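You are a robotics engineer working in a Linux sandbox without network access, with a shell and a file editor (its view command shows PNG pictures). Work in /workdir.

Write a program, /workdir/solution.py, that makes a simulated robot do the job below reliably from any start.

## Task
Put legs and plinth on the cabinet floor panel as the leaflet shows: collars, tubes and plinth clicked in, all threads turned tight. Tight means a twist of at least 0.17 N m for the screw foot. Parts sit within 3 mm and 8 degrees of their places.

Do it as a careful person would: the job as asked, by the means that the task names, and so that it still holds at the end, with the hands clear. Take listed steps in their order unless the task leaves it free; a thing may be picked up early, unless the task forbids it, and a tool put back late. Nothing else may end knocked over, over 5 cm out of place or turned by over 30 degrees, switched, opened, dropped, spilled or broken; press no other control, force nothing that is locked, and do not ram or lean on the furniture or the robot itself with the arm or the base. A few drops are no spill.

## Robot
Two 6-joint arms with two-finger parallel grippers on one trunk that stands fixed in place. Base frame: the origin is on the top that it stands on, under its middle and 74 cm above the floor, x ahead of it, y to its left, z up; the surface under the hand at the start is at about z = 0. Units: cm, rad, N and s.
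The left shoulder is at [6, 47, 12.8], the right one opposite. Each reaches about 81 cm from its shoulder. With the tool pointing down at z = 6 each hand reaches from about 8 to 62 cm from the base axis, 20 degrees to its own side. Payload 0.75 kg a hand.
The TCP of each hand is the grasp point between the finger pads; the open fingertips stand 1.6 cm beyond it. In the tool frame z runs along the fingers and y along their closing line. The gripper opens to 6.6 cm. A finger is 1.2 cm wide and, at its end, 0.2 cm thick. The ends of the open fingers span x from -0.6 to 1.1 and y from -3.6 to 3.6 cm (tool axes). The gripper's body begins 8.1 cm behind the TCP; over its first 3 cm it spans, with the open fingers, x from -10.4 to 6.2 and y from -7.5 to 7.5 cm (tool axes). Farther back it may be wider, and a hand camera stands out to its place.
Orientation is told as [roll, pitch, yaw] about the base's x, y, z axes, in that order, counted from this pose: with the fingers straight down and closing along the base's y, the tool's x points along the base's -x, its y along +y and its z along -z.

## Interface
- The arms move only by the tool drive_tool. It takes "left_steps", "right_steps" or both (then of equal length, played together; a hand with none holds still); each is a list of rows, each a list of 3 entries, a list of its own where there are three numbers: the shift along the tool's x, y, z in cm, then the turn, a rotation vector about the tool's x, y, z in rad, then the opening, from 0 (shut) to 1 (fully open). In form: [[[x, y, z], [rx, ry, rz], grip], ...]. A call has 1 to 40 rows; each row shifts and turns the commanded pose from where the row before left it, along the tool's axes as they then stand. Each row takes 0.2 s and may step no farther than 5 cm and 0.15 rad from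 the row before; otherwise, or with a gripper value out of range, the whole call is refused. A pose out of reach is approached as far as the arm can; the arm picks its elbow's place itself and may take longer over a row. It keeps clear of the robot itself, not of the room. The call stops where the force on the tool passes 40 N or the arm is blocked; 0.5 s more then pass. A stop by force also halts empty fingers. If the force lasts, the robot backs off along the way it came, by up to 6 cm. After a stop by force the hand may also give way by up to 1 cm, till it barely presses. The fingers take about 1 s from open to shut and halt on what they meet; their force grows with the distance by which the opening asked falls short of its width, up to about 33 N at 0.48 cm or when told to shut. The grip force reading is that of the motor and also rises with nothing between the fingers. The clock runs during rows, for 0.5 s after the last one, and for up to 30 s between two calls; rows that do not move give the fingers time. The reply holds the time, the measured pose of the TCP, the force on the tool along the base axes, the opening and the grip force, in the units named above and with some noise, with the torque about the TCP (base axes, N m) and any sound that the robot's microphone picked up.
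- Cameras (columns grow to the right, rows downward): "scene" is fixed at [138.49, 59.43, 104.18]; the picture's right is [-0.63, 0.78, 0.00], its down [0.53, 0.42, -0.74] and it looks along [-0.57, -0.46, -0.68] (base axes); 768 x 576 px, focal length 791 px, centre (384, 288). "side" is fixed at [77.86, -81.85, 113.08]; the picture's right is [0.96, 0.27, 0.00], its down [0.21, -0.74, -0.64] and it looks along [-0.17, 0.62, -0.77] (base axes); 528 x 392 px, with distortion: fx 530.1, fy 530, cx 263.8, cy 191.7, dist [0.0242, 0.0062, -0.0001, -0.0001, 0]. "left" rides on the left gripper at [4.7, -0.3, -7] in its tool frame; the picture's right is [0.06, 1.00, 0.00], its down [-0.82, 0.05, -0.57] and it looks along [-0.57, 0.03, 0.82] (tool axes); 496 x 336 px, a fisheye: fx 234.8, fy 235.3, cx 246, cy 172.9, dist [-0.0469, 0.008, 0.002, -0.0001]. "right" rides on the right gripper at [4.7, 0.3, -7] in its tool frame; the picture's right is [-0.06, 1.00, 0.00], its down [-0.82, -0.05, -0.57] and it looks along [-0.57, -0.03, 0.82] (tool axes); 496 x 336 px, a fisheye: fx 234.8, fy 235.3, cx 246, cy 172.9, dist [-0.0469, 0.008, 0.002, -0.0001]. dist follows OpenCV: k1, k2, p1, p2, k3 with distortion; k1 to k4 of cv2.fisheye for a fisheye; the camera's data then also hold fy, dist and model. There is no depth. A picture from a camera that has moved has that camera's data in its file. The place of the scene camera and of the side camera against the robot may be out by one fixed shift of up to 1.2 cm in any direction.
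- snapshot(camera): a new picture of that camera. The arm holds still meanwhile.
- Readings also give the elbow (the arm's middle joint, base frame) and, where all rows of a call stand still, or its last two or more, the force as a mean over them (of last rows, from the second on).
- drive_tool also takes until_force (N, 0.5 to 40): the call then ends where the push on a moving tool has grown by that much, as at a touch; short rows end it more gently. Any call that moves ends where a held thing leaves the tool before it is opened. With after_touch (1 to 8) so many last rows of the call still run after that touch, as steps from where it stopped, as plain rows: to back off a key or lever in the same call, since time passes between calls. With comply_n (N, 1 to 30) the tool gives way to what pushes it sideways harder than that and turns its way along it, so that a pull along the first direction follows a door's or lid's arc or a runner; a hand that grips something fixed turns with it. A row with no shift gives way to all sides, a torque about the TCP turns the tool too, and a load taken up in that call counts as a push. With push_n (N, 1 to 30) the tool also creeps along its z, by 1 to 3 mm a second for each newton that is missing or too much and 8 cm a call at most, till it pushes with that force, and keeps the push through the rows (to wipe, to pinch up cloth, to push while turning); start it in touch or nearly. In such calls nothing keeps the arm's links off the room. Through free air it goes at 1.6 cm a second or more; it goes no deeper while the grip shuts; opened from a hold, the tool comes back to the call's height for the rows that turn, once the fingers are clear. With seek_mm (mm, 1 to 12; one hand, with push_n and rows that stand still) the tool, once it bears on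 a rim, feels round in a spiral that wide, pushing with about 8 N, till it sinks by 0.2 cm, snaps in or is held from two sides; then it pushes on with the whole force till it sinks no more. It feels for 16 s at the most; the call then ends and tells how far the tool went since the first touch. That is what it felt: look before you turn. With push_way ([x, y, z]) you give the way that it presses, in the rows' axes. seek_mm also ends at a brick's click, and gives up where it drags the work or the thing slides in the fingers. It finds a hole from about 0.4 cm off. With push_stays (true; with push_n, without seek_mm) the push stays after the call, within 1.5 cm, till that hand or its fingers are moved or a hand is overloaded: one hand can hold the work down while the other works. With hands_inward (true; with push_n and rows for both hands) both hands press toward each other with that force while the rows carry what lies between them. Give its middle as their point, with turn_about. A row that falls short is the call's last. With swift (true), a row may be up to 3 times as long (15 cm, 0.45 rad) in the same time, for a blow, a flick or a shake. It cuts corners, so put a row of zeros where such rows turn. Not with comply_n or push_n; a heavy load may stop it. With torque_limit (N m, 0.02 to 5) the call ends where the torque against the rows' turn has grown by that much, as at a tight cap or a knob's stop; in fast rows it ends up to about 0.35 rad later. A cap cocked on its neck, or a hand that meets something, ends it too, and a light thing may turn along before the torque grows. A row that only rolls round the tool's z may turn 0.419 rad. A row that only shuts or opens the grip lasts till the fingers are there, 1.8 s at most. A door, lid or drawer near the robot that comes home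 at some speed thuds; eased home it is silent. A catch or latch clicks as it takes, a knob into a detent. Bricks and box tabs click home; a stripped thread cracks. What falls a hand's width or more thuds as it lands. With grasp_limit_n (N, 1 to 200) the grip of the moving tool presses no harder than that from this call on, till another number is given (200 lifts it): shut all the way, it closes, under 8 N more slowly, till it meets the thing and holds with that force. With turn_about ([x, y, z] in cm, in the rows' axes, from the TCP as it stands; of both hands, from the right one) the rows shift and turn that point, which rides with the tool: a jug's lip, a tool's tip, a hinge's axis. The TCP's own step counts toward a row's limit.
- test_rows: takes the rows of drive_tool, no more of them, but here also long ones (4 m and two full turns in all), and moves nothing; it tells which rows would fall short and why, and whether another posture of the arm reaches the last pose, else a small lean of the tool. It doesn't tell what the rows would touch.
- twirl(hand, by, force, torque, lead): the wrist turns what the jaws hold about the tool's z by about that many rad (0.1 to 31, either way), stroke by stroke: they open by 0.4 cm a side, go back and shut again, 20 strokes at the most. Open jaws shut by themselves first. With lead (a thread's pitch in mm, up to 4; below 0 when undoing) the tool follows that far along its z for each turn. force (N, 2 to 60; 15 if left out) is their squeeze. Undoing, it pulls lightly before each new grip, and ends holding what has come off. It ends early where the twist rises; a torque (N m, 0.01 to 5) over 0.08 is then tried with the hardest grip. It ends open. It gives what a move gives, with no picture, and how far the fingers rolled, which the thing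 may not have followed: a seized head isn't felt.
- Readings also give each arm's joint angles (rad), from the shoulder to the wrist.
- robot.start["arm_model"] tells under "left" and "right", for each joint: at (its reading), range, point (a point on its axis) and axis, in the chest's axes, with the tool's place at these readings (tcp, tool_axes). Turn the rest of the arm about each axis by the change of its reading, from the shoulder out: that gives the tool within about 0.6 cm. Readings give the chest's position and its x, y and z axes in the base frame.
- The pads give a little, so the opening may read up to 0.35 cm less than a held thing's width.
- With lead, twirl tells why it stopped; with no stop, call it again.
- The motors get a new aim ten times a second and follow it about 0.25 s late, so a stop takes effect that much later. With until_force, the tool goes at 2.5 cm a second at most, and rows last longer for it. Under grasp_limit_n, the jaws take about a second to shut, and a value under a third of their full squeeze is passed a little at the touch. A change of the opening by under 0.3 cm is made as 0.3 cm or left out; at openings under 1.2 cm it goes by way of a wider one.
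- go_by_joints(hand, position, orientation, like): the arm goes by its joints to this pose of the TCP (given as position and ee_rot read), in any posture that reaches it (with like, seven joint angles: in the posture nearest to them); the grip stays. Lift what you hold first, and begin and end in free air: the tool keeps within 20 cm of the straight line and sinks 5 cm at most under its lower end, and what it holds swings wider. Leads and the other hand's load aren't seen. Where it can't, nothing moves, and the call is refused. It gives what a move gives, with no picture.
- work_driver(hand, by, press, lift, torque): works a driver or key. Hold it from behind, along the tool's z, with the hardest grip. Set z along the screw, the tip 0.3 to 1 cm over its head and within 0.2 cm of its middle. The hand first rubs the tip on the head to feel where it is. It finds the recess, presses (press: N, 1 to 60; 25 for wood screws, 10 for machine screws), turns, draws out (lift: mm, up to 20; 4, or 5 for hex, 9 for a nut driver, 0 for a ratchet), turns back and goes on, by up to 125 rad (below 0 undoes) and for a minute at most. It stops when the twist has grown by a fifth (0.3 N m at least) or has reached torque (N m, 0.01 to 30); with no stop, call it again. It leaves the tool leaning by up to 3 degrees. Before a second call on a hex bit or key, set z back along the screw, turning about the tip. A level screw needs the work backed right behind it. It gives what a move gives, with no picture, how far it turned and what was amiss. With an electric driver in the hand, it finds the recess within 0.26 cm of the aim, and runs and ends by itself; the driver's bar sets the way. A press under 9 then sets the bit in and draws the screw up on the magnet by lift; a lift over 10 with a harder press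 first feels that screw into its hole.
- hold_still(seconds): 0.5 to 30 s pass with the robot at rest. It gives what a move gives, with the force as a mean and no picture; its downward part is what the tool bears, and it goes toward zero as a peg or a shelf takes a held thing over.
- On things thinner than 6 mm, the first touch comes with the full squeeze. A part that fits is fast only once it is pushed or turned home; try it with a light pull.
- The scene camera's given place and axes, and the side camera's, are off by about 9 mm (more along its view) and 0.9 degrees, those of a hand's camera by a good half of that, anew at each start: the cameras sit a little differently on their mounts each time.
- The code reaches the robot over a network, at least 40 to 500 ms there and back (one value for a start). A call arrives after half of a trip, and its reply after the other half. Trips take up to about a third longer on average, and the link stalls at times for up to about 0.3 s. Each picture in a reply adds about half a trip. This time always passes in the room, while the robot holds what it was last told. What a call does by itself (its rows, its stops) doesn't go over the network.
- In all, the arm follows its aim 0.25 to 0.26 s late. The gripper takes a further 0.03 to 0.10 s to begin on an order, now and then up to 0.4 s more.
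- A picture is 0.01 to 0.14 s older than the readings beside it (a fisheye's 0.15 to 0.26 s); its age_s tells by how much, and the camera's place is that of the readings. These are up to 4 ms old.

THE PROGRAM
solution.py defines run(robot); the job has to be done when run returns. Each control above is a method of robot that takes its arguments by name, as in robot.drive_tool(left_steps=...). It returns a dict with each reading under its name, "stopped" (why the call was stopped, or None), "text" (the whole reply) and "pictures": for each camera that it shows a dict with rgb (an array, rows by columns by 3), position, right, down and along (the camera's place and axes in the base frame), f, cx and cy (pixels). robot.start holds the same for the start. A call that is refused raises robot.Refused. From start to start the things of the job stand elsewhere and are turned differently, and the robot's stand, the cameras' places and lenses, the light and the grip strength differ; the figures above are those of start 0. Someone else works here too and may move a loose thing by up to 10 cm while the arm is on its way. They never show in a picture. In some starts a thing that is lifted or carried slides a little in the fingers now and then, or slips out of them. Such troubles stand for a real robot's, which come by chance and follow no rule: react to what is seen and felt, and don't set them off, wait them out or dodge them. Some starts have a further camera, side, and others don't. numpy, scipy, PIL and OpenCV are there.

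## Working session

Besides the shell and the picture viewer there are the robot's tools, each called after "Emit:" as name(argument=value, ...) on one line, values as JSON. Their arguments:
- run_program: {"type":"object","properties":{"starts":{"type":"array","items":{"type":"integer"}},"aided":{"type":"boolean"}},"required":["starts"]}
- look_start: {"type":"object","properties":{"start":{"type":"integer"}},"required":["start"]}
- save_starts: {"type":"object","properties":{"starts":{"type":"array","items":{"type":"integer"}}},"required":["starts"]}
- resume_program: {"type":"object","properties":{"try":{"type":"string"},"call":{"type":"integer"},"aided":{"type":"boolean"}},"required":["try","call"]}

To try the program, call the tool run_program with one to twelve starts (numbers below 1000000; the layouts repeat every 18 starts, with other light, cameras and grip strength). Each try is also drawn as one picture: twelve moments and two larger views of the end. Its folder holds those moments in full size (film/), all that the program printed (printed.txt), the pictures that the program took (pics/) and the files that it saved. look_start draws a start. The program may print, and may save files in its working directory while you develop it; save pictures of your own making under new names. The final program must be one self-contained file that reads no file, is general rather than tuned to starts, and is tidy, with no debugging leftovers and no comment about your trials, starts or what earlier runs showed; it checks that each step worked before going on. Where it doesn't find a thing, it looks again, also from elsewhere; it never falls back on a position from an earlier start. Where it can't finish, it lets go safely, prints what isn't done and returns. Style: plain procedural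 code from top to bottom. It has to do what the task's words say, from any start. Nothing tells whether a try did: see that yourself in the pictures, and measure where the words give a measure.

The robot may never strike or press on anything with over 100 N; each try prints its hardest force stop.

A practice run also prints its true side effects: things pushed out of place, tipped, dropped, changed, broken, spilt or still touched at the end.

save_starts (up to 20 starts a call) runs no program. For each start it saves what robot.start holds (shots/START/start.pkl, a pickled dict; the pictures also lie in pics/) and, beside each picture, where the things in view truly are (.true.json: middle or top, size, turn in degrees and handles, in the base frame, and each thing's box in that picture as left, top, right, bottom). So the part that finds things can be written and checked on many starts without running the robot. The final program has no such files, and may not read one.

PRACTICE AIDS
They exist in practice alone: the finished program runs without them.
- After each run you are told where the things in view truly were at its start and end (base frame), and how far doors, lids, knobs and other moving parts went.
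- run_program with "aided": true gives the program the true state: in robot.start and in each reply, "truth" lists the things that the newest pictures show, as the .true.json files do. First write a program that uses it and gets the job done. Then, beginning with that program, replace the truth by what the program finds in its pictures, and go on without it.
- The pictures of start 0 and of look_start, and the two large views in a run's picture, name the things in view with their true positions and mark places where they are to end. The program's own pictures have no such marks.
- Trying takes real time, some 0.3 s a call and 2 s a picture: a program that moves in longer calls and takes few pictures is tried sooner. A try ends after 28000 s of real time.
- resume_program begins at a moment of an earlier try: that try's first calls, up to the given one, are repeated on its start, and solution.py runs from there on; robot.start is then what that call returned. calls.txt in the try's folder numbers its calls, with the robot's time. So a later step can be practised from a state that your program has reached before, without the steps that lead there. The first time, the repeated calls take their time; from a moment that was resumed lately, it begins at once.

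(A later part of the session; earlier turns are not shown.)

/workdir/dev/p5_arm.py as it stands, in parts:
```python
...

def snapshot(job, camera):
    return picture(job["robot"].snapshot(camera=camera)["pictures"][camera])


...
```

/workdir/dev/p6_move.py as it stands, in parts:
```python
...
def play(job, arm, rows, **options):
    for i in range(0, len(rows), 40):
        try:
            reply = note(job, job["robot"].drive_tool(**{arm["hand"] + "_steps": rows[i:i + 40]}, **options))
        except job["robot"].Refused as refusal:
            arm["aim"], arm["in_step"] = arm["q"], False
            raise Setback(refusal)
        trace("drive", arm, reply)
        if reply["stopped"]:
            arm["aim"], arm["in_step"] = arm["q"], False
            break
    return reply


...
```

View /workdir/runs/042_start5405/film.png

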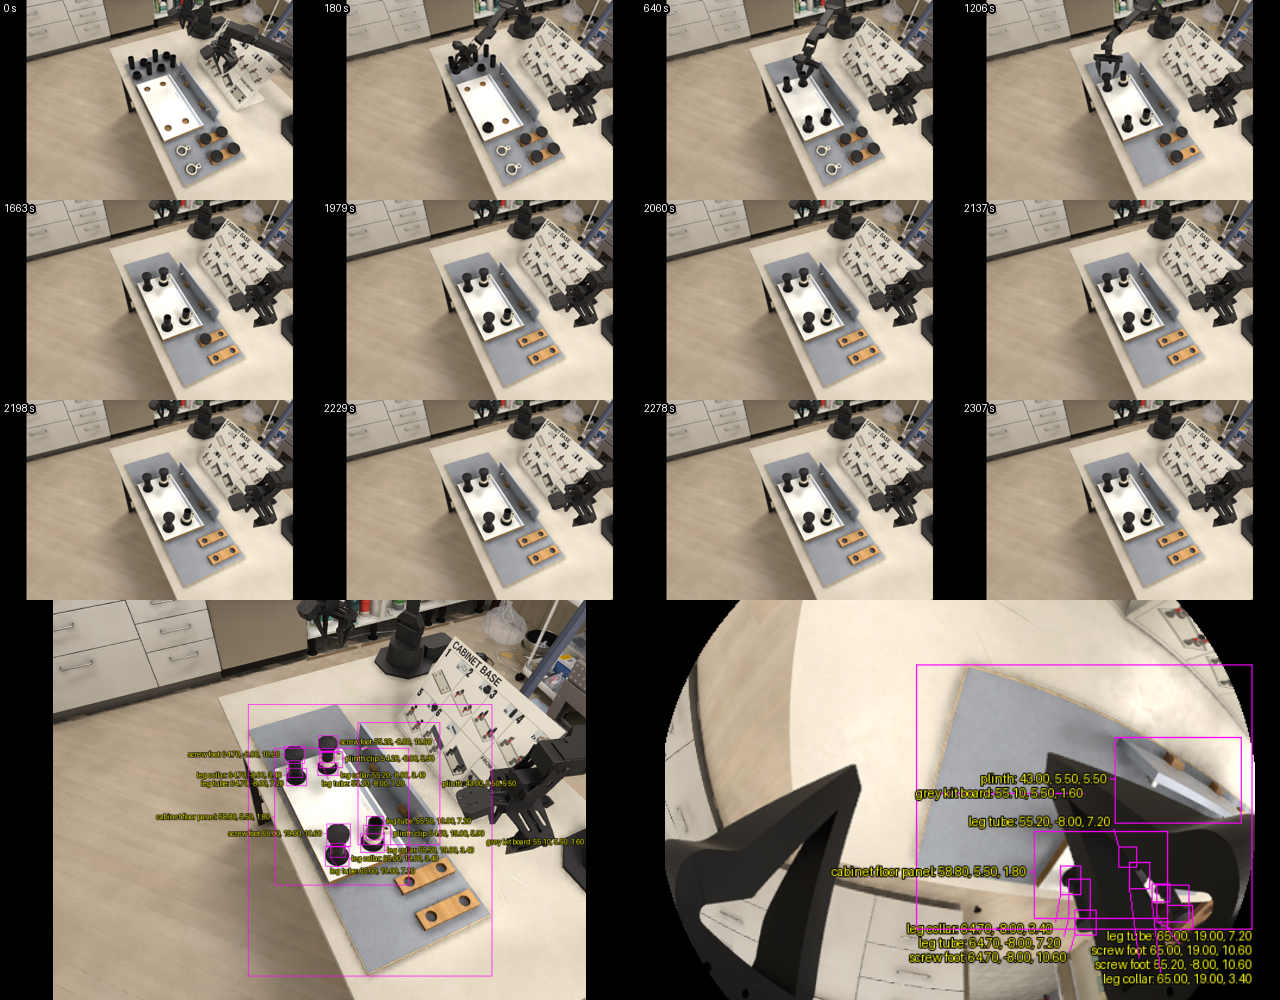

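```bash
cd /workdir/runs/042_start5405; awk '$2>1480 && $2<1665' calls.txt | tr '\n' ';' | sed 's/ s / /g; s/drive_tool/d/g; s/snapshot/S/g' | cut -c1-2500; echo; ls pics | grep png | tail -110 | head -60 | tr '\n' ' '; cat pics/$(ls pics | grep json | tail -1) | cut -c1-400
```

```text
675 1483.8 d;676 1483.9 S;677 1493.7 d;678 1502.4 d;679 1502.6 S;680 1512.0 d;681 1520.3 d;682 1520.4 S;683 1529.7 d;684 1538.4 d;685 1541.3 d;686 1541.4 S;687 1545.8 d;688 1549.7 d;689 1549.8 S;690 1554.2 d;691 1558.2 d;692 1558.3 S;693 1563.5 d;694 1567.5 d;695 1567.7 S;696 1572.9 d;697 1576.9 d;698 1578.8 d;699 1582.6 d;700 1582.7 S;701 1585.0 go_by_joints;702 1589.5 d;703 1589.7 S;704 1592.0 d;705 1592.2 S;706 1594.5 d;707 1594.7 S;708 1597.1 d;709 1599.0 d;710 1603.3 d;711 1604.2 d;712 1605.0 go_by_joints;713 1608.4 d;714 1608.5 S;715 1611.4 S;716 1613.1 go_by_joints;717 1616.2 d;718 1616.4 S;719 1620.4 d;720 1620.5 S;721 1622.6 d;722 1623.5 go_by_joints;723 1627.0 d;724 1627.2 S;725 1631.2 d;726 1631.4 S;727 1634.0 d;728 1634.1 S;729 1636.5 S;730 1638.3 go_by_joints;731 1640.8 d;732 1641.0 S;733 1644.4 d;734 1644.5 S;735 1647.7 d;736 1648.6 go_by_joints;737 1651.1 d;738 1651.3 S;739 1654.8 d;740 1655.0 S;741 1658.7 d;742 1658.9 S;743 1660.0 S;744 1663.5 S;

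706_right.png 709_right.png 712_right.png 716_right.png 719_right.png 722_right.png 725_right.png 728_right.png 732_right.png 735_right.png 738_right.png 742_right.png 745_right.png 749_right.png 752_right.png 757_scene.png 760_left.png 762_left.png 764_left.png 771_scene.png 772_scene.png 775_left.png 777_left.png 781_right.png 783_right.png 785_scene.png 786_scene.png 789_left.png 791_left.png 795_right.png 797_right.png 799_scene.png 800_side.png 801_scene.png 804_left.png 806_left.png 810_right.png 812_right.png 814_scene.png 815_side.png 818_left.png 820_left.png 822_left.png 827_left.png 837_left.png 840_left.png 843_left.png 846_left.png 849_left.png 853_left.png 856_left.png 859_left.png 862_left.png 865_left.png 868_left.png 872_left.png 875_left.png 879_left.png 882_left.png 885_left.png {"position": [88.36, 60.38, 86.25], "right": [-0.9142, 0.4052, 0.0], "down": [0.3156, 0.7121, -0.6271], "along": [-0.2541, -0.5733, -0.7789], "f": 576.2, "cx": 384.0, "cy": 288.0, "age_s": 0.064}
```

```bash
cd /workdir/runs/042_start5405/pics; python3 -c "
import cv2,numpy as np
a=[cv2.imread(f) for f in ('762_left.png','764_left.png')]
b=[cv2.imread(f) for f in ('757_scene.png','771_scene.png')]
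a=[cv2.resize(x,(768,520)) for x in a]
cv2.imwrite('/tmp/v.png',np.vstack([np.hstack(a),np.hstack(b)]))"
```

```text
(no output)
```

View /tmp/v.png

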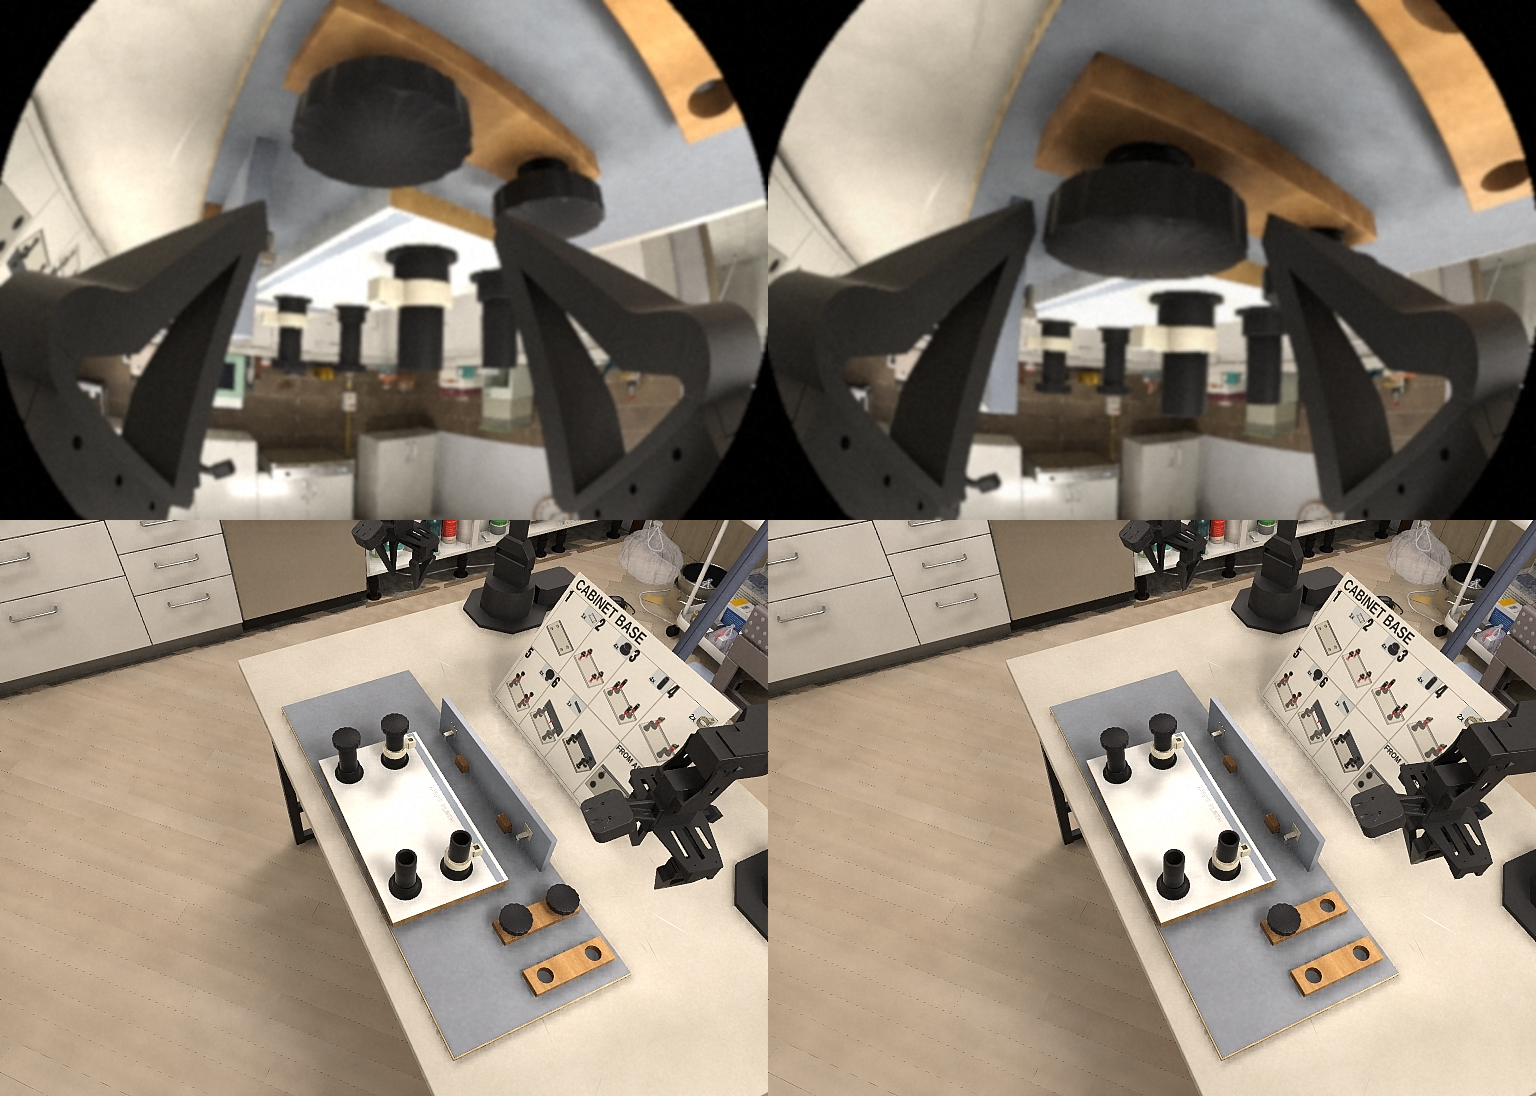

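```bash
cd /workdir; ls; wc -l solution.py; cmp solution.py dev/solution_042.py && echo same; grep -n "lean_of" solution.py; awk 'length>140{print FILENAME": "FNR": "length}' solution.py
```

```text
dev
pics
runs
shots
solution.py
start0
1984 solution.py
same
73:def lean_of(T):
solution.py: 743: 145
solution.py: 872: 141
solution.py: 1223: 141
solution.py: 1346: 155
solution.py: 1411: 141
solution.py: 1840: 149
```

```bash
cd /workdir; sed -n 1,520p solution.py
```

```text
"""Fit four legs and the plinth to the cabinet floor panel.

The kit's parts are modelled as simple solids and fitted to the edges in the cameras' pictures. Each picture from a hand
also corrects the model of that arm, whose joints are soft. Collars, tubes and the plinth are pressed till they click,
clips are slid over their tubes, and feet are turned down till they bear the twist that is asked for.
"""
import itertools

import numpy as np
import cv2
from scipy.spatial import ConvexHull
from scipy.spatial.transform import Rotation


# ---------------------------------------------------------------- poses (cm, rad)

UP = np.array([0.0, 0.0, 1.0])
TOOL_DOWN = np.diag([-1.0, 1.0, -1.0])


def unit(v):
    return v / (np.linalg.norm(v, axis=-1, keepdims=True) + 1e-12)


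def rot(w):
    return Rotation.from_rotvec(np.asarray(w, float)).as_matrix()


def rotvec(R):
    return Rotation.from_matrix(R).as_rotvec()


def pose(p=(0, 0, 0), R=None):
    T = np.eye(4)
    T[:3, 3] = p
    if R is not None:
        T[:3, :3] = R
    return T


def inv(T):
    return np.linalg.inv(T)


def frame(p, axes):
    """The pose at p whose axes are nearest to the three given ones."""
    u, _, vt = np.linalg.svd(np.array(axes, float).T)
    return pose(p, u @ vt)


def put(T, P):
    return np.asarray(P, float) @ T[:3, :3].T + T[:3, 3]


def nudged(T, d):
    """T shifted by d[:3] and turned about its own origin by d[3:], both in the outer frame."""
    return pose(T[:3, 3] + d[:3], rot(d[3:]) @ T[:3, :3])


def shifted(T, d):
    return pose(T[:3, 3] + np.asarray(d, float), T[:3, :3])


def gap(A, B):
    """The nudge that takes pose B to pose A."""
    return np.r_[A[:3, 3] - B[:3, 3], rotvec(A[:3, :3] @ B[:3, :3].T)]


def yaw_of(T):
    return np.arctan2(T[1, 0], T[0, 0])


def lean_of(T):
    return np.arccos(np.clip(T[2, 2], -1, 1))


def wrap(a):
    return (a + np.pi) % (2 * np.pi) - np.pi


# ---------------------------------------------------------------- cameras

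def camera_pose(pic):
    return frame(pic["position"], [pic["right"], pic["down"], pic["along"]])


def bend(pic, r):
    """Distance from the picture's centre, in focal lengths, of a ray at angle r to the axis."""
    k = pic.get("dist", np.zeros(5))
    if pic.get("model") == "fisheye":
        s = r * r
        return r * (1 + s * (k[0] + s * (k[1] + s * (k[2] + s * k[3]))))
    t = np.tan(np.minimum(r, 1.2))
    return t * (1 + t * t * (k[0] + t * t * k[1]))


def project(pic, P):
    """Pixels of points given in the camera's frame."""
    rho = np.hypot(P[..., 0], P[..., 1]) + 1e-9
    s = bend(pic, np.minimum(np.arctan2(rho, P[..., 2]), 1.7)) / rho
    return np.stack([pic["cx"] - 0.5 + pic["f"] * s * P[..., 0],
                     pic["cy"] - 0.5 + pic.get("fy", pic["f"]) * s * P[..., 1]], -1)


def rays(pic, uv):
    """Unit rays in the camera's frame through pixels."""
    x = (uv[..., 0] + 0.5 - pic["cx"]) / pic["f"]
    y = (uv[..., 1] + 0.5 - pic["cy"]) / pic.get("fy", pic["f"])
    d = np.hypot(x, y) + 1e-9
    table = np.linspace(0, 1.5 if pic.get("model") == "fisheye" else 1.1, 1500)
    r = np.interp(d, bend(pic, table), table)
    return np.stack([np.sin(r) * x / d, np.sin(r) * y / d, np.cos(r)], -1)


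def in_picture(pic, uv, margin=3):
    h, w = pic["rgb"].shape[:2]
    ok = (uv[..., 0] > margin) & (uv[..., 0] < w - 1 - margin) & (uv[..., 1] > margin) & (uv[..., 1] < h - 1 - margin)
    if pic.get("model") == "fisheye":
        ok &= np.hypot(uv[..., 0] - pic["cx"], uv[..., 1] - pic["cy"]) < 0.5 * w - 3 - margin
    return ok


def pixel_grid(pic, step):
    h, w = pic["rgb"].shape[:2]
    return np.stack(np.meshgrid(np.arange((step - 1) / 2, w, step), np.arange((step - 1) / 2, h, step)), -1)


def sample(image, uv):
    m = np.ascontiguousarray(uv, np.float32)
    return cv2.remap(image, m, None, cv2.INTER_LINEAR, borderMode=cv2.BORDER_REPLICATE)


# ---------------------------------------------------------------- the arms' kinematics

JOINTS = [0, 1, 3, 4, 5, 6]


def arm_from_model(model, chest):
    points = put(chest, np.array(model["point"])[JOINTS])
    axes = unit(np.array(model["axis"])[JOINTS] @ chest[:3, :3].T)
    return {"at": np.array(model["at"])[JOINTS], "range": np.array(model["range"])[JOINTS],
            "points": points, "axes": axes, "tool": chest @ frame(model["tcp"], model["tool_axes"])}


def forward(arm, q):
    """The tool's pose and its Jacobian at joint angles q."""
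    T = np.eye(4)
    points, axes = [], []
    for point, axis, R in zip(arm["points"], arm["axes"], rot(arm["axes"] * (q - arm["at"])[:, None])):
        points.append(put(T, point))
        axes.append(T[:3, :3] @ axis)
        T = T @ pose(point - R @ point, R)
    T = T @ arm["tool"]
    axes = np.array(axes)
    return T, np.vstack([np.cross(axes, T[:3, 3] - np.array(points)).T, axes.T])


def inverse(arm, T, q):
    """Joint angles near q for a tool pose, and how far they fall short of it."""
    scale = np.array([1, 1, 1, 20, 20, 20.0])
    for _ in range(60):
        now, J = forward(arm, q)
        e = gap(T, now) * scale
        if np.linalg.norm(e) < 1e-3:
            break
        J = J * scale[:, None]
        step = np.linalg.solve(J.T @ J + 0.3 * np.eye(6), J.T @ e)
        q = np.clip(q + step * min(1, 0.3 / (np.abs(step).max() + 1e-9)), arm["range"][:, 0], arm["range"][:, 1])
        q[[2, 4]] = np.maximum(q[[2, 4]], [0.25, 0.05])
    return q, np.linalg.norm(e)


def read_pose(reply, hand):
    return pose(reply[hand + "_position"], Rotation.from_euler("xyz", reply[hand + "_ee_rot"]).as_matrix() @ TOOL_DOWN)


def read_joints(reply, hand):
    return np.array(reply[hand + "_joint angles"], float)[JOINTS]


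# ---------------------------------------------------------------- shapes of the kit's parts and of the fingers

ROOM, FINGER, BLACK, WHITE, STRIPE, MAT, WOOD, BLUE, CREAM, TABLE, SHADE = range(11)
COLOURS = np.array([[140, 132, 120], [35, 35, 35], [32, 32, 33], [232, 232, 232], [155, 165, 185], [100, 107, 120],
                    [135, 95, 45], [105, 113, 132], [200, 195, 175], [195, 192, 183], [125, 120, 103]], float)


def ring(r, z0, z1, colour, bore=0.0):
    return {"r": r, "z": (z0, z1), "bore": bore, "colour": colour}


def hull(points, colour, traced=True):
    """A convex solid: its faces' planes and its sharp edges."""
    h = ConvexHull(np.array(points, float))
    edges = [h.points[np.delete(h.simplices[i], k)] for i in range(len(h.simplices))
             for k, j in enumerate(h.neighbors[i]) if i < j and h.equations[i, :3] @ h.equations[j, :3] < 0.999]
    return {"planes": np.unique(h.equations.round(5), axis=0), "edges": edges if traced else [], "colour": colour,
            "low": h.min_bound, "high": h.max_bound, "z": (h.min_bound[2], h.max_bound[2])}


def box(x, y, z, colour, traced=True):
    return hull([(a, b, c) for a in x for b in y for c in z], colour, traced)


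# The panel's frame: origin in the middle of its upper face, -x toward the edge marked for the plinth.
HOLES = np.array([[-3.5, -13.5, 0], [6.0, -13.5, 0], [-3.5, 13.5, 0], [6.0, 13.5, 0]])
HOLE_RADIUS = 1.72
PANEL_TOP = 2.7
MAT_TOP = 0.9
IN_STAND = np.array([-15.1, 0, 0.9])
SLOT_DEPTH = 2.2

# A part's origin is the middle of its underside; the plinth's lies between the tips of its two hooks.
SHAPES = {
    "panel": [dict(box((-10.5, 10.5), (-19, 19), (-1.8, 0), WOOD), top=WHITE, patch=((-9.8, -18.7), (-8.4, 18.7), STRIPE), holes=HOLES)],
    "board": [box((-19.7, 11.3), (-40, 40), (-2.7, -2.0), WOOD), box((-19.48, 11.08), (-39.78, 39.78), (-2.6, -1.8), MAT),
              box((-28, 13), (-55, 55), (-3, -2.7), TABLE, False)]
             + [box((-18.2, -4.0), (y - 2, y + 2), (-1.8, -0.4), WOOD) for y in (26.2, 35.2)]
             + [box(x, (y - 1.5, y + 1.5), (-1.8, 0.4), WOOD) for y in (-8, 8) for x in ((-19.3, -17.93), (-16.67, -15.3))],
    "collar": [ring(1.66, 0, 1.0, BLACK), ring(2.79, 1.0, 1.38, BLACK), ring(2.13, 1.38, 3.36, BLACK)],
    "tube": [ring(1.665, 0, 8.14, BLACK)],
    "foot": [ring(1.17, 0, 2.9, BLACK), ring(2.55, 2.9, 4.0, BLACK)],
    "clip": [dict(ring(2.24, 0, 1.6, SHADE, 1.75), top=CREAM), dict(box((-2.6, -2.1), (-0.55, 0.55), (0, 1.6), SHADE), top=CREAM),
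             dict(box((-4.2, -2.6), (-0.8, 0.8), (0, 1.6), SHADE), top=CREAM, patch=((-3.85, -0.45), (-2.95, 0.45), SHADE))],
    "plinth": [dict(box((-2.8, -1.6), (-19, 19), (-2.7, 6.5), BLUE), top=STRIPE)]
              + [box(x, (y - w, y + w), z, ROOM, False) for y in (-13.5, 13.5)
                 for x, w, z in (((-1.6, -1.5), 1.2, (0.9, 3.5)), ((-1.5, 0.4), 0.5, (1.4, 1.9)), ((-0.35, 0.35), 0.35, (0, 1.4)))],
}
SHAPES["lug"] = SHAPES["clip"][1:]


# The leaflet stands beyond the board's plinth side; the hands keep out of these steps of room.
LEAFLET_ROOM = [box((-55, x), (-26, 26), (-3, z), ROOM) for x, z in ((-24.5, 6), (-30, 15), (-36, 24))]


def thing(kind, T):
    return {"kind": kind, "T": T, "shape": SHAPES[kind]}


def colour_at(solid, P):
    """The colours at points on a solid whose upper face differs from its sides and may bear a patch and holes."""
    colour = np.full(len(P), solid["top"])
    if "patch" in solid:
        low, high, patch = solid["patch"]
        colour[((P[:, :2] > low) & (P[:, :2] < high)).all(1)] = patch
    for hole in solid.get("holes", []):
        colour[np.linalg.norm(P - hole, axis=1) < HOLE_RADIUS] = solid["colour"]
    colour[P[:, 2] < solid["z"][1] - 1e-3] = solid["colour"]
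    return colour


def cast(things, origin, directions):
    """For rays from one point: the distance, colour and number of the first thing that each meets."""
    n = len(directions)
    depth, colour, owner = np.full(n, 1e4), np.full(n, ROOM), np.full(n, -1)
    with np.errstate(divide="ignore", invalid="ignore"):
        for k, t in enumerate(things):
            o = (origin - t["T"][:3, 3]) @ t["T"][:3, :3]
            d = directions @ t["T"][:3, :3] + 1e-12
            for s in t["shape"]:
                if "planes" in s:
                    slope = d @ s["planes"][:, :3].T
                    at = -(s["planes"][:, :3] @ o + s["planes"][:, 3]) / slope
                    near = np.where(slope < 0, at, -1e9).max(1)
                    far = np.where(slope > 0, at, 1e9).min(1)
                else:
                    a, b = d[:, 0] ** 2 + d[:, 1] ** 2, d[:, :2] @ o[:2]
                    root = np.sqrt(b * b - a * (o[:2] @ o[:2] - s["r"] ** 2))
                    z0, z1 = (s["z"][0] - o[2]) / d[:, 2], (s["z"][1] - o[2]) / d[:, 2]
                    near = np.maximum((-b - root) / a, np.minimum(z0, z1))
                    far = np.minimum((-b + root) / a, np.maximum(z0, z1))
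                    if s["bore"]:
                        root = np.sqrt(b * b - a * (o[:2] @ o[:2] - s["bore"] ** 2))
                        near = np.where((near > (-b - root) / a) & (near < (-b + root) / a), (-b + root) / a, near)
                hit = (near < far) & (near > 0) & (near < depth)
                depth[hit], colour[hit], owner[hit] = near[hit], s["colour"], k
                if "top" in s:
                    colour[hit] = colour_at(s, o + d[hit] * near[hit, None])
    return depth, colour, owner


def render(pic, C, things, uv):
    """What the camera at C should show at some pixels: distances, colours and the things' numbers."""
    return [a.reshape(uv.shape[:-1]) for a in cast(things, C[:3, 3], rays(pic, uv.reshape(-1, 2)) @ C[:3, :3].T)]


def line_points(a, b, step):
    a, b = np.array(a, float), np.array(b, float)
    n = max(2, int(np.linalg.norm(b - a) / step))
    return np.hstack([a + (b - a) * ((np.arange(n) + 0.5) / n)[:, None], np.tile(unit(b - a), (n, 1))])


def circle_points(centre, r, step):
    a = np.linspace(0, 2 * np.pi, max(16, int(2 * np.pi * r / step)), endpoint=False)
    return np.c_[centre + r * np.c_[np.cos(a), np.sin(a), 0 * a], -np.sin(a), np.cos(a), 0 * a]


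def outline(t, eye):
    """Points and directions, in the thing's own frame, along the lines where it may show an edge."""
    o = put(inv(t["T"]), eye)
    step = {"panel": 0.7, "board": 0.7, "plinth": 0.3, "clip": 0.18, "lug": 0.18}.get(t["kind"], 0.25)
    out = [np.zeros((0, 6))]
    for s in t["shape"]:
        if "planes" in s:
            out += [line_points(a, b, step) for a, b in s["edges"]]
        else:
            out += [circle_points([0, 0, z], r, step) for z in s["z"] for r in (s["r"], s["bore"]) if r]
            if np.hypot(o[0], o[1]) > s["r"]:
                for side in (-1, 1):
                    a = np.arctan2(o[1], o[0]) + side * np.arccos(s["r"] / np.hypot(o[0], o[1]))
                    x, y = s["r"] * np.cos(a), s["r"] * np.sin(a)
                    out.append(line_points([x, y, s["z"][0]], [x, y, s["z"][1]], step))
        out += [circle_points(hole, HOLE_RADIUS, 0.25) for hole in s.get("holes", [])]
        if "patch" in s:
            (x0, y0), (x1, y1), _ = s["patch"]
            corners = [(x, y, s["z"][1]) for x, y in ((x0, y0), (x1, y0), (x1, y1), (x0, y1))]
            out += [line_points(corners[i - 1], corners[i], step) for i in range(4)]
    return np.vstack(out)


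def finger_shape(side):
    tip = [(x, side * y, 1.63) for x in (-0.17, 0.82) for y in (0, 0.18)]
    root = [(x, side * y, -3) for x in (-1.79, 1.75) for y in (0.44, 2.16)]
    blade = hull(tip + root, FINGER, False)
    blade["edges"] = [np.array(e) for e in ((tip[0], tip[2]), (tip[0], root[0]), (tip[3], root[3]))]
    heel = [(x, side * y, z) for y in (0.4, 3.6) for x, z in ((-2, -3), (1.8, -3), (2.7, -4.4), (2.7, -6), (1.8, -8), (-3.2, -8))]
    return [blade, hull(heel, FINGER, False)]


FINGERS = {side: finger_shape(side) for side in (-1, 1)}


def fingers(tool, width):
    return [{"kind": "finger", "T": tool @ pose([0, side * width / 2, 0]), "shape": FINGERS[side]} for side in (-1, 1)]


def surface_points(points, step):
    """Points about `step` apart on the faces of the convex hull of some points."""
    h = ConvexHull(np.array(points, float))
    out = []
    for a, b, c in h.points[h.simplices]:
        n = int(max(np.linalg.norm(b - a), np.linalg.norm(c - a), np.linalg.norm(c - b)) / step) + 1
        out += [a + (b - a) * i / n + (c - a) * j / n for i in range(n + 1) for j in range(n + 1 - i)]
    out = np.array(out)
    return out[np.unique(np.round(out / step), axis=0, return_index=True)[1]]


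def box_points(x, y, z, step):
    return surface_points([(a, b, c) for a in x for b in y for c in z], step)


BLADE_POINTS = surface_points([(x, y, 1.63) for x in (-0.2, 0.85) for y in (0, 0.25)]
                              + [(x, y, -3) for x in (-1.8, 1.8) for y in (0.4, 2.2)], 0.7)
HEEL_POINTS = box_points((-2.6, 2.6), (0.3, 2.5), (-8.1, -3.4), 1.1)
BODY_POINTS = np.vstack([box_points((-3.5, 2.7), (-7.5, 7.5), (-13, -8.1), 1.6), box_points((2.7, 6.2), (-1.8, 1.8), (-10, -5.8), 1.2),
                         box_points((-10.4, -3.5), (-2.5, 2.5), (-14, -8.1), 2.0), box_points((-3.5, 3.5), (-3.5, 3.5), (-23, -13), 2.5)])


def hand_points(width, blades=True):
    finger = (np.vstack([BLADE_POINTS, HEEL_POINTS]) if blades else HEEL_POINTS) + [0, width / 2, 0]
    return np.vstack([finger, finger * [1, -1, 1], BODY_POINTS])


def distance(things, P):
    """How far each point is from the nearest of the things; less than zero inside."""
    least = np.full(P.shape[:-1], 1e3)
    for t in things:
        p = (P - t["T"][:3, 3]) @ t["T"][:3, :3]
        for s in t["shape"]:
            if "planes" in s:
                d = np.maximum(s["low"] - p, p - s["high"])
            else:
                r = np.hypot(p[..., 0], p[..., 1])
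                d = np.stack([np.maximum(r - s["r"], s["bore"] - r) if s["bore"] else r - s["r"],
                              np.maximum(s["z"][0] - p[..., 2], p[..., 2] - s["z"][1])], -1)
            least = np.minimum(least, np.sqrt((np.maximum(d, 0) ** 2).sum(-1)) + np.minimum(d.max(-1), 0))
    return least


# ---------------------------------------------------------------- fitting the shapes to a picture

def picture(pic):
    """The picture with its float copy, its gain in each channel and the colours that things should have in it."""
    return dict(pic, image=pic["rgb"].astype(np.float32), gain=np.ones(3), colours=COLOURS)


def judge_light(pic, C, things, before=1.0):
    """Set a picture's gain and colours by how bright it shows the mat, the panel and the plinth."""
    uv = pixel_grid(pic, 10)
    colour = render(pic, C, things, uv)[1]
    known = np.isin(colour, (MAT, WHITE, BLUE)) & in_picture(pic, uv)
    gains = np.geomspace(0.5, 2.6, 120)
    wanted = np.minimum(COLOURS[colour[known]] * gains[:, None, None], 255)
    misfit = np.minimum(np.log(wanted / (sample(pic["image"], uv)[known] + 1)) ** 2, 0.2) * (1 + (colour[known, None] == MAT))
    pic["gain"] = gains[(misfit.sum(1) + 3 * np.log(gains[:, None] / before) ** 2).argmin(0)]
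    pic["colours"] = np.minimum(COLOURS * pic["gain"], 255)


def visible_edges(pic, C, things, used):
    """The edges that the things numbered in `used` should show from the camera pose C."""
    eye, to_camera = C[:3, 3], inv(C)
    rows = [outline(things[k], eye) for k in used]
    owner = np.concatenate([np.full(len(r), k) for k, r in zip(used, rows)])
    local = np.vstack([r[:, :3] for r in rows])
    P = np.vstack([put(things[k]["T"], r[:, :3]) for k, r in zip(used, rows)])
    D = np.vstack([r[:, 3:] @ things[k]["T"][:3, :3].T for k, r in zip(used, rows)])
    Pc = put(to_camera, P)
    uv = project(pic, Pc)
    along = project(pic, put(to_camera, P + 0.01 * D)) - uv
    keep = in_picture(pic, uv, 5) & (Pc[:, 2] > 0)
    owner, local, P, uv, along = owner[keep], local[keep], P[keep], uv[keep], along[keep]
    normal = unit(along)[:, ::-1] * [1, -1]
    steps = np.array([-2.5, -0.3, 0.3, 2.5])
    depth, colour, hit = render(pic, C, things, uv[:, None] + normal[:, None] * steps[:, None])
    keep = (colour[:, 0] == colour[:, 1]) & (colour[:, 2] == colour[:, 3]) & (colour[:, 1] != colour[:, 2])
    keep &= (depth[:, 1:3].min(1) > np.linalg.norm(P - eye, axis=1) * 0.97 - 0.1) & (hit[:, 1:3] == owner[:, None]).any(1)
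    keep &= (colour != FINGER).all(1)
    keep &= (colour != ROOM).all(1) | np.isin(colour, (BLACK, WHITE)).any(1)
    keep &= np.linalg.norm(pic["colours"][colour[:, 2]] - pic["colours"][colour[:, 1]], axis=1) > 55 * min(1, pic["gain"].mean())
    return {"owner": owner[keep], "local": local[keep], "uv": uv[keep], "normal": normal[keep],
            "sides": colour[keep, 1:3], "weight": np.minimum(1, np.linalg.norm(along[keep], axis=1) * 100 * 0.25 / 2.5)}


def edge_strength(pic, edges, reach):
    """How well the picture matches each edge at every half pixel along its normal."""
    steps = np.arange(-reach - 2, reach + 2.01, 0.5)
    at = edges["uv"][:, None] + edges["normal"][:, None] * steps[:, None]
    along = edges["normal"][:, None, ::-1] * [1, -1]
    line = (sample(pic["image"], at) + sample(pic["image"], at + along) + sample(pic["image"], at - along)) / 3
    a, b = pic["colours"][edges["sides"][:, 0]], pic["colours"][edges["sides"][:, 1]]
    level = np.einsum("nsc,nc->ns", line, (b - a) / ((b - a) ** 2).sum(1)[:, None])
    strength = level[:, 6:-2] - level[:, 2:-6]
    bright = np.log(line.mean(2) + 15)
    off = np.maximum(np.abs(bright[:, :-8] - np.log(a.mean(1) + 15)[:, None]), np.abs(bright[:, 8:] - np.log(b.mean(1) + 15)[:, None]))
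    likeness = np.exp(-(np.maximum(off - 0.35, 0) / 0.35) ** 2) * in_picture(pic, at[:, 4:-4], 2)
    return steps[4:-4], strength, likeness


def find_edges(pic, edges, reach):
    """How far along its normal each edge shows, and whether it shows at all."""
    steps, strength, likeness = edge_strength(pic, edges, reach)
    peak = np.zeros_like(strength, bool)
    peak[:, 1:-1] = (strength[:, 1:-1] >= strength[:, :-2]) & (strength[:, 1:-1] > strength[:, 2:])
    score = np.minimum(strength, 0.6) * likeness * peak
    k = np.clip((score * (1 - 0.4 * (steps / reach) ** 2)).argmax(1), 1, len(steps) - 2)
    i = np.arange(len(k))
    a, b, c = strength[i, k - 1], strength[i, k], strength[i, k + 1]
    return steps[k] + 0.5 * np.clip(0.5 * (c - a) / (2 * b - a - c + 1e-9), -1, 1), score[i, k] > 0.15


def edge_slopes(pic, C, things, edges):
    """Where each edge lies, and the pixels that it moves along its normal per shift of its thing."""
    poses = np.array([t["T"] for t in things])[edges["owner"]]
    P = np.einsum("nij,nj->ni", poses[:, :3, :3], edges["local"]) + poses[:, :3, 3]
    to_camera = inv(C)
    return P, np.stack([((project(pic, put(to_camera, P + 0.01 * e)) - edges["uv"]) * edges["normal"]).sum(1) * 100 for e in np.eye(3)], 1)


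def fit(pic, C, things, spread, free=None, used=None, reaches=(12, 8, 5, 3, 2, 2)):
    """Fit the camera's pose, and the poses of the free things, to the edges in a picture.

    spread is the covariance of the camera's guess, and free maps a thing's number to the covariance of its guess.
    The free things are updated in place. Returns the camera's pose, the covariance of all that was fitted
    and, for each thing, how many edges it should show against known things and how many of them were found."""
    free = free or {}
    used = [k for k, t in enumerate(things) if t["kind"] != "finger"] if used is None else used
    riders = {k: [k] + [i for i, t in enumerate(things) if "hole" in t and things[k]["kind"] == "panel"] for k in free}
    n = 6 + 6 * len(free)
    prior = np.zeros((n, n))
    for j, S in enumerate([spread] + list(free.values())):
        prior[6 * j:6 * j + 6, 6 * j:6 * j + 6] = np.linalg.inv(S)
    guesses = [C] + [things[k]["T"] for k in free]
    H, seen = prior, np.zeros((len(things), 2))
    for reach in reaches:
        edges = visible_edges(pic, C, things, used)
        if len(edges["uv"]) < 5:
            break
        offset, found = find_edges(pic, edges, reach)
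        P, g = edge_slopes(pic, C, things, edges)
        J = np.hstack([-g, -np.cross(P - C[:3, 3], g)] + [np.hstack([g, np.cross(P - things[k]["T"][:3, 3], g)])
                                                         * np.isin(edges["owner"], riders[k])[:, None] for k in free])
        drift = np.concatenate([gap(a, b) for a, b in zip([C] + [things[k]["T"] for k in free], guesses)])
        step = np.zeros(n)
        for width in np.geomspace(reach, max(0.5, reach / 6), 6):
            w = found * edges["weight"] / (1 + ((offset - J @ step) / width) ** 2) ** 2 / max(1.0, width) ** 2
            H = prior + (J.T * w) @ J
            step = np.linalg.solve(H, (J.T * w) @ offset - prior @ drift)
        C = nudged(C, step[:6])
        for j, k in enumerate(free):
            origin = things[k]["T"][:3, 3]
            move = nudged(pose(origin), step[6 + 6 * j:12 + 6 * j]) @ pose(-origin)
            for i in riders[k]:
                things[i]["T"] = move @ things[i]["T"]
        good = found & (np.abs(offset - J @ step) < 1.0)
        sure = edges["weight"] * (edges["sides"] != ROOM).all(1)
        seen = np.stack([np.bincount(edges["owner"], w, len(things)) for w in (sure, sure * good)], 1)
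    return C, np.linalg.inv(H), seen


def share(seen):
    return seen[..., 1].sum() / max(seen[..., 0].sum(), 1)


def covariance(shift, turn):
    return np.diag(np.r_[np.ones(3) * shift, np.ones(3) * turn] ** 2)


def level(shift, turn=1e-3):
    """The covariance of a thing that stands on a level face."""
    return covariance([shift, shift, 1e-3], [1e-4, 1e-4, turn])


def align_roughly(pic, C, things, spread):
    """The camera pose within its spread at which the picture's light and dark best match the things."""
    h, w = pic["rgb"].shape[:2]
    uv = pixel_grid(pic, 9)
    solid = [t for t in things if t["kind"] != "finger" and not t.get("held")]
    carried = [t for t in things if t["kind"] == "finger" or t.get("held")]
    depth, colour, _ = render(pic, C, solid, uv)
    clear = (render(pic, C, carried, uv)[2] < 0) & in_picture(pic, uv, 0)
```

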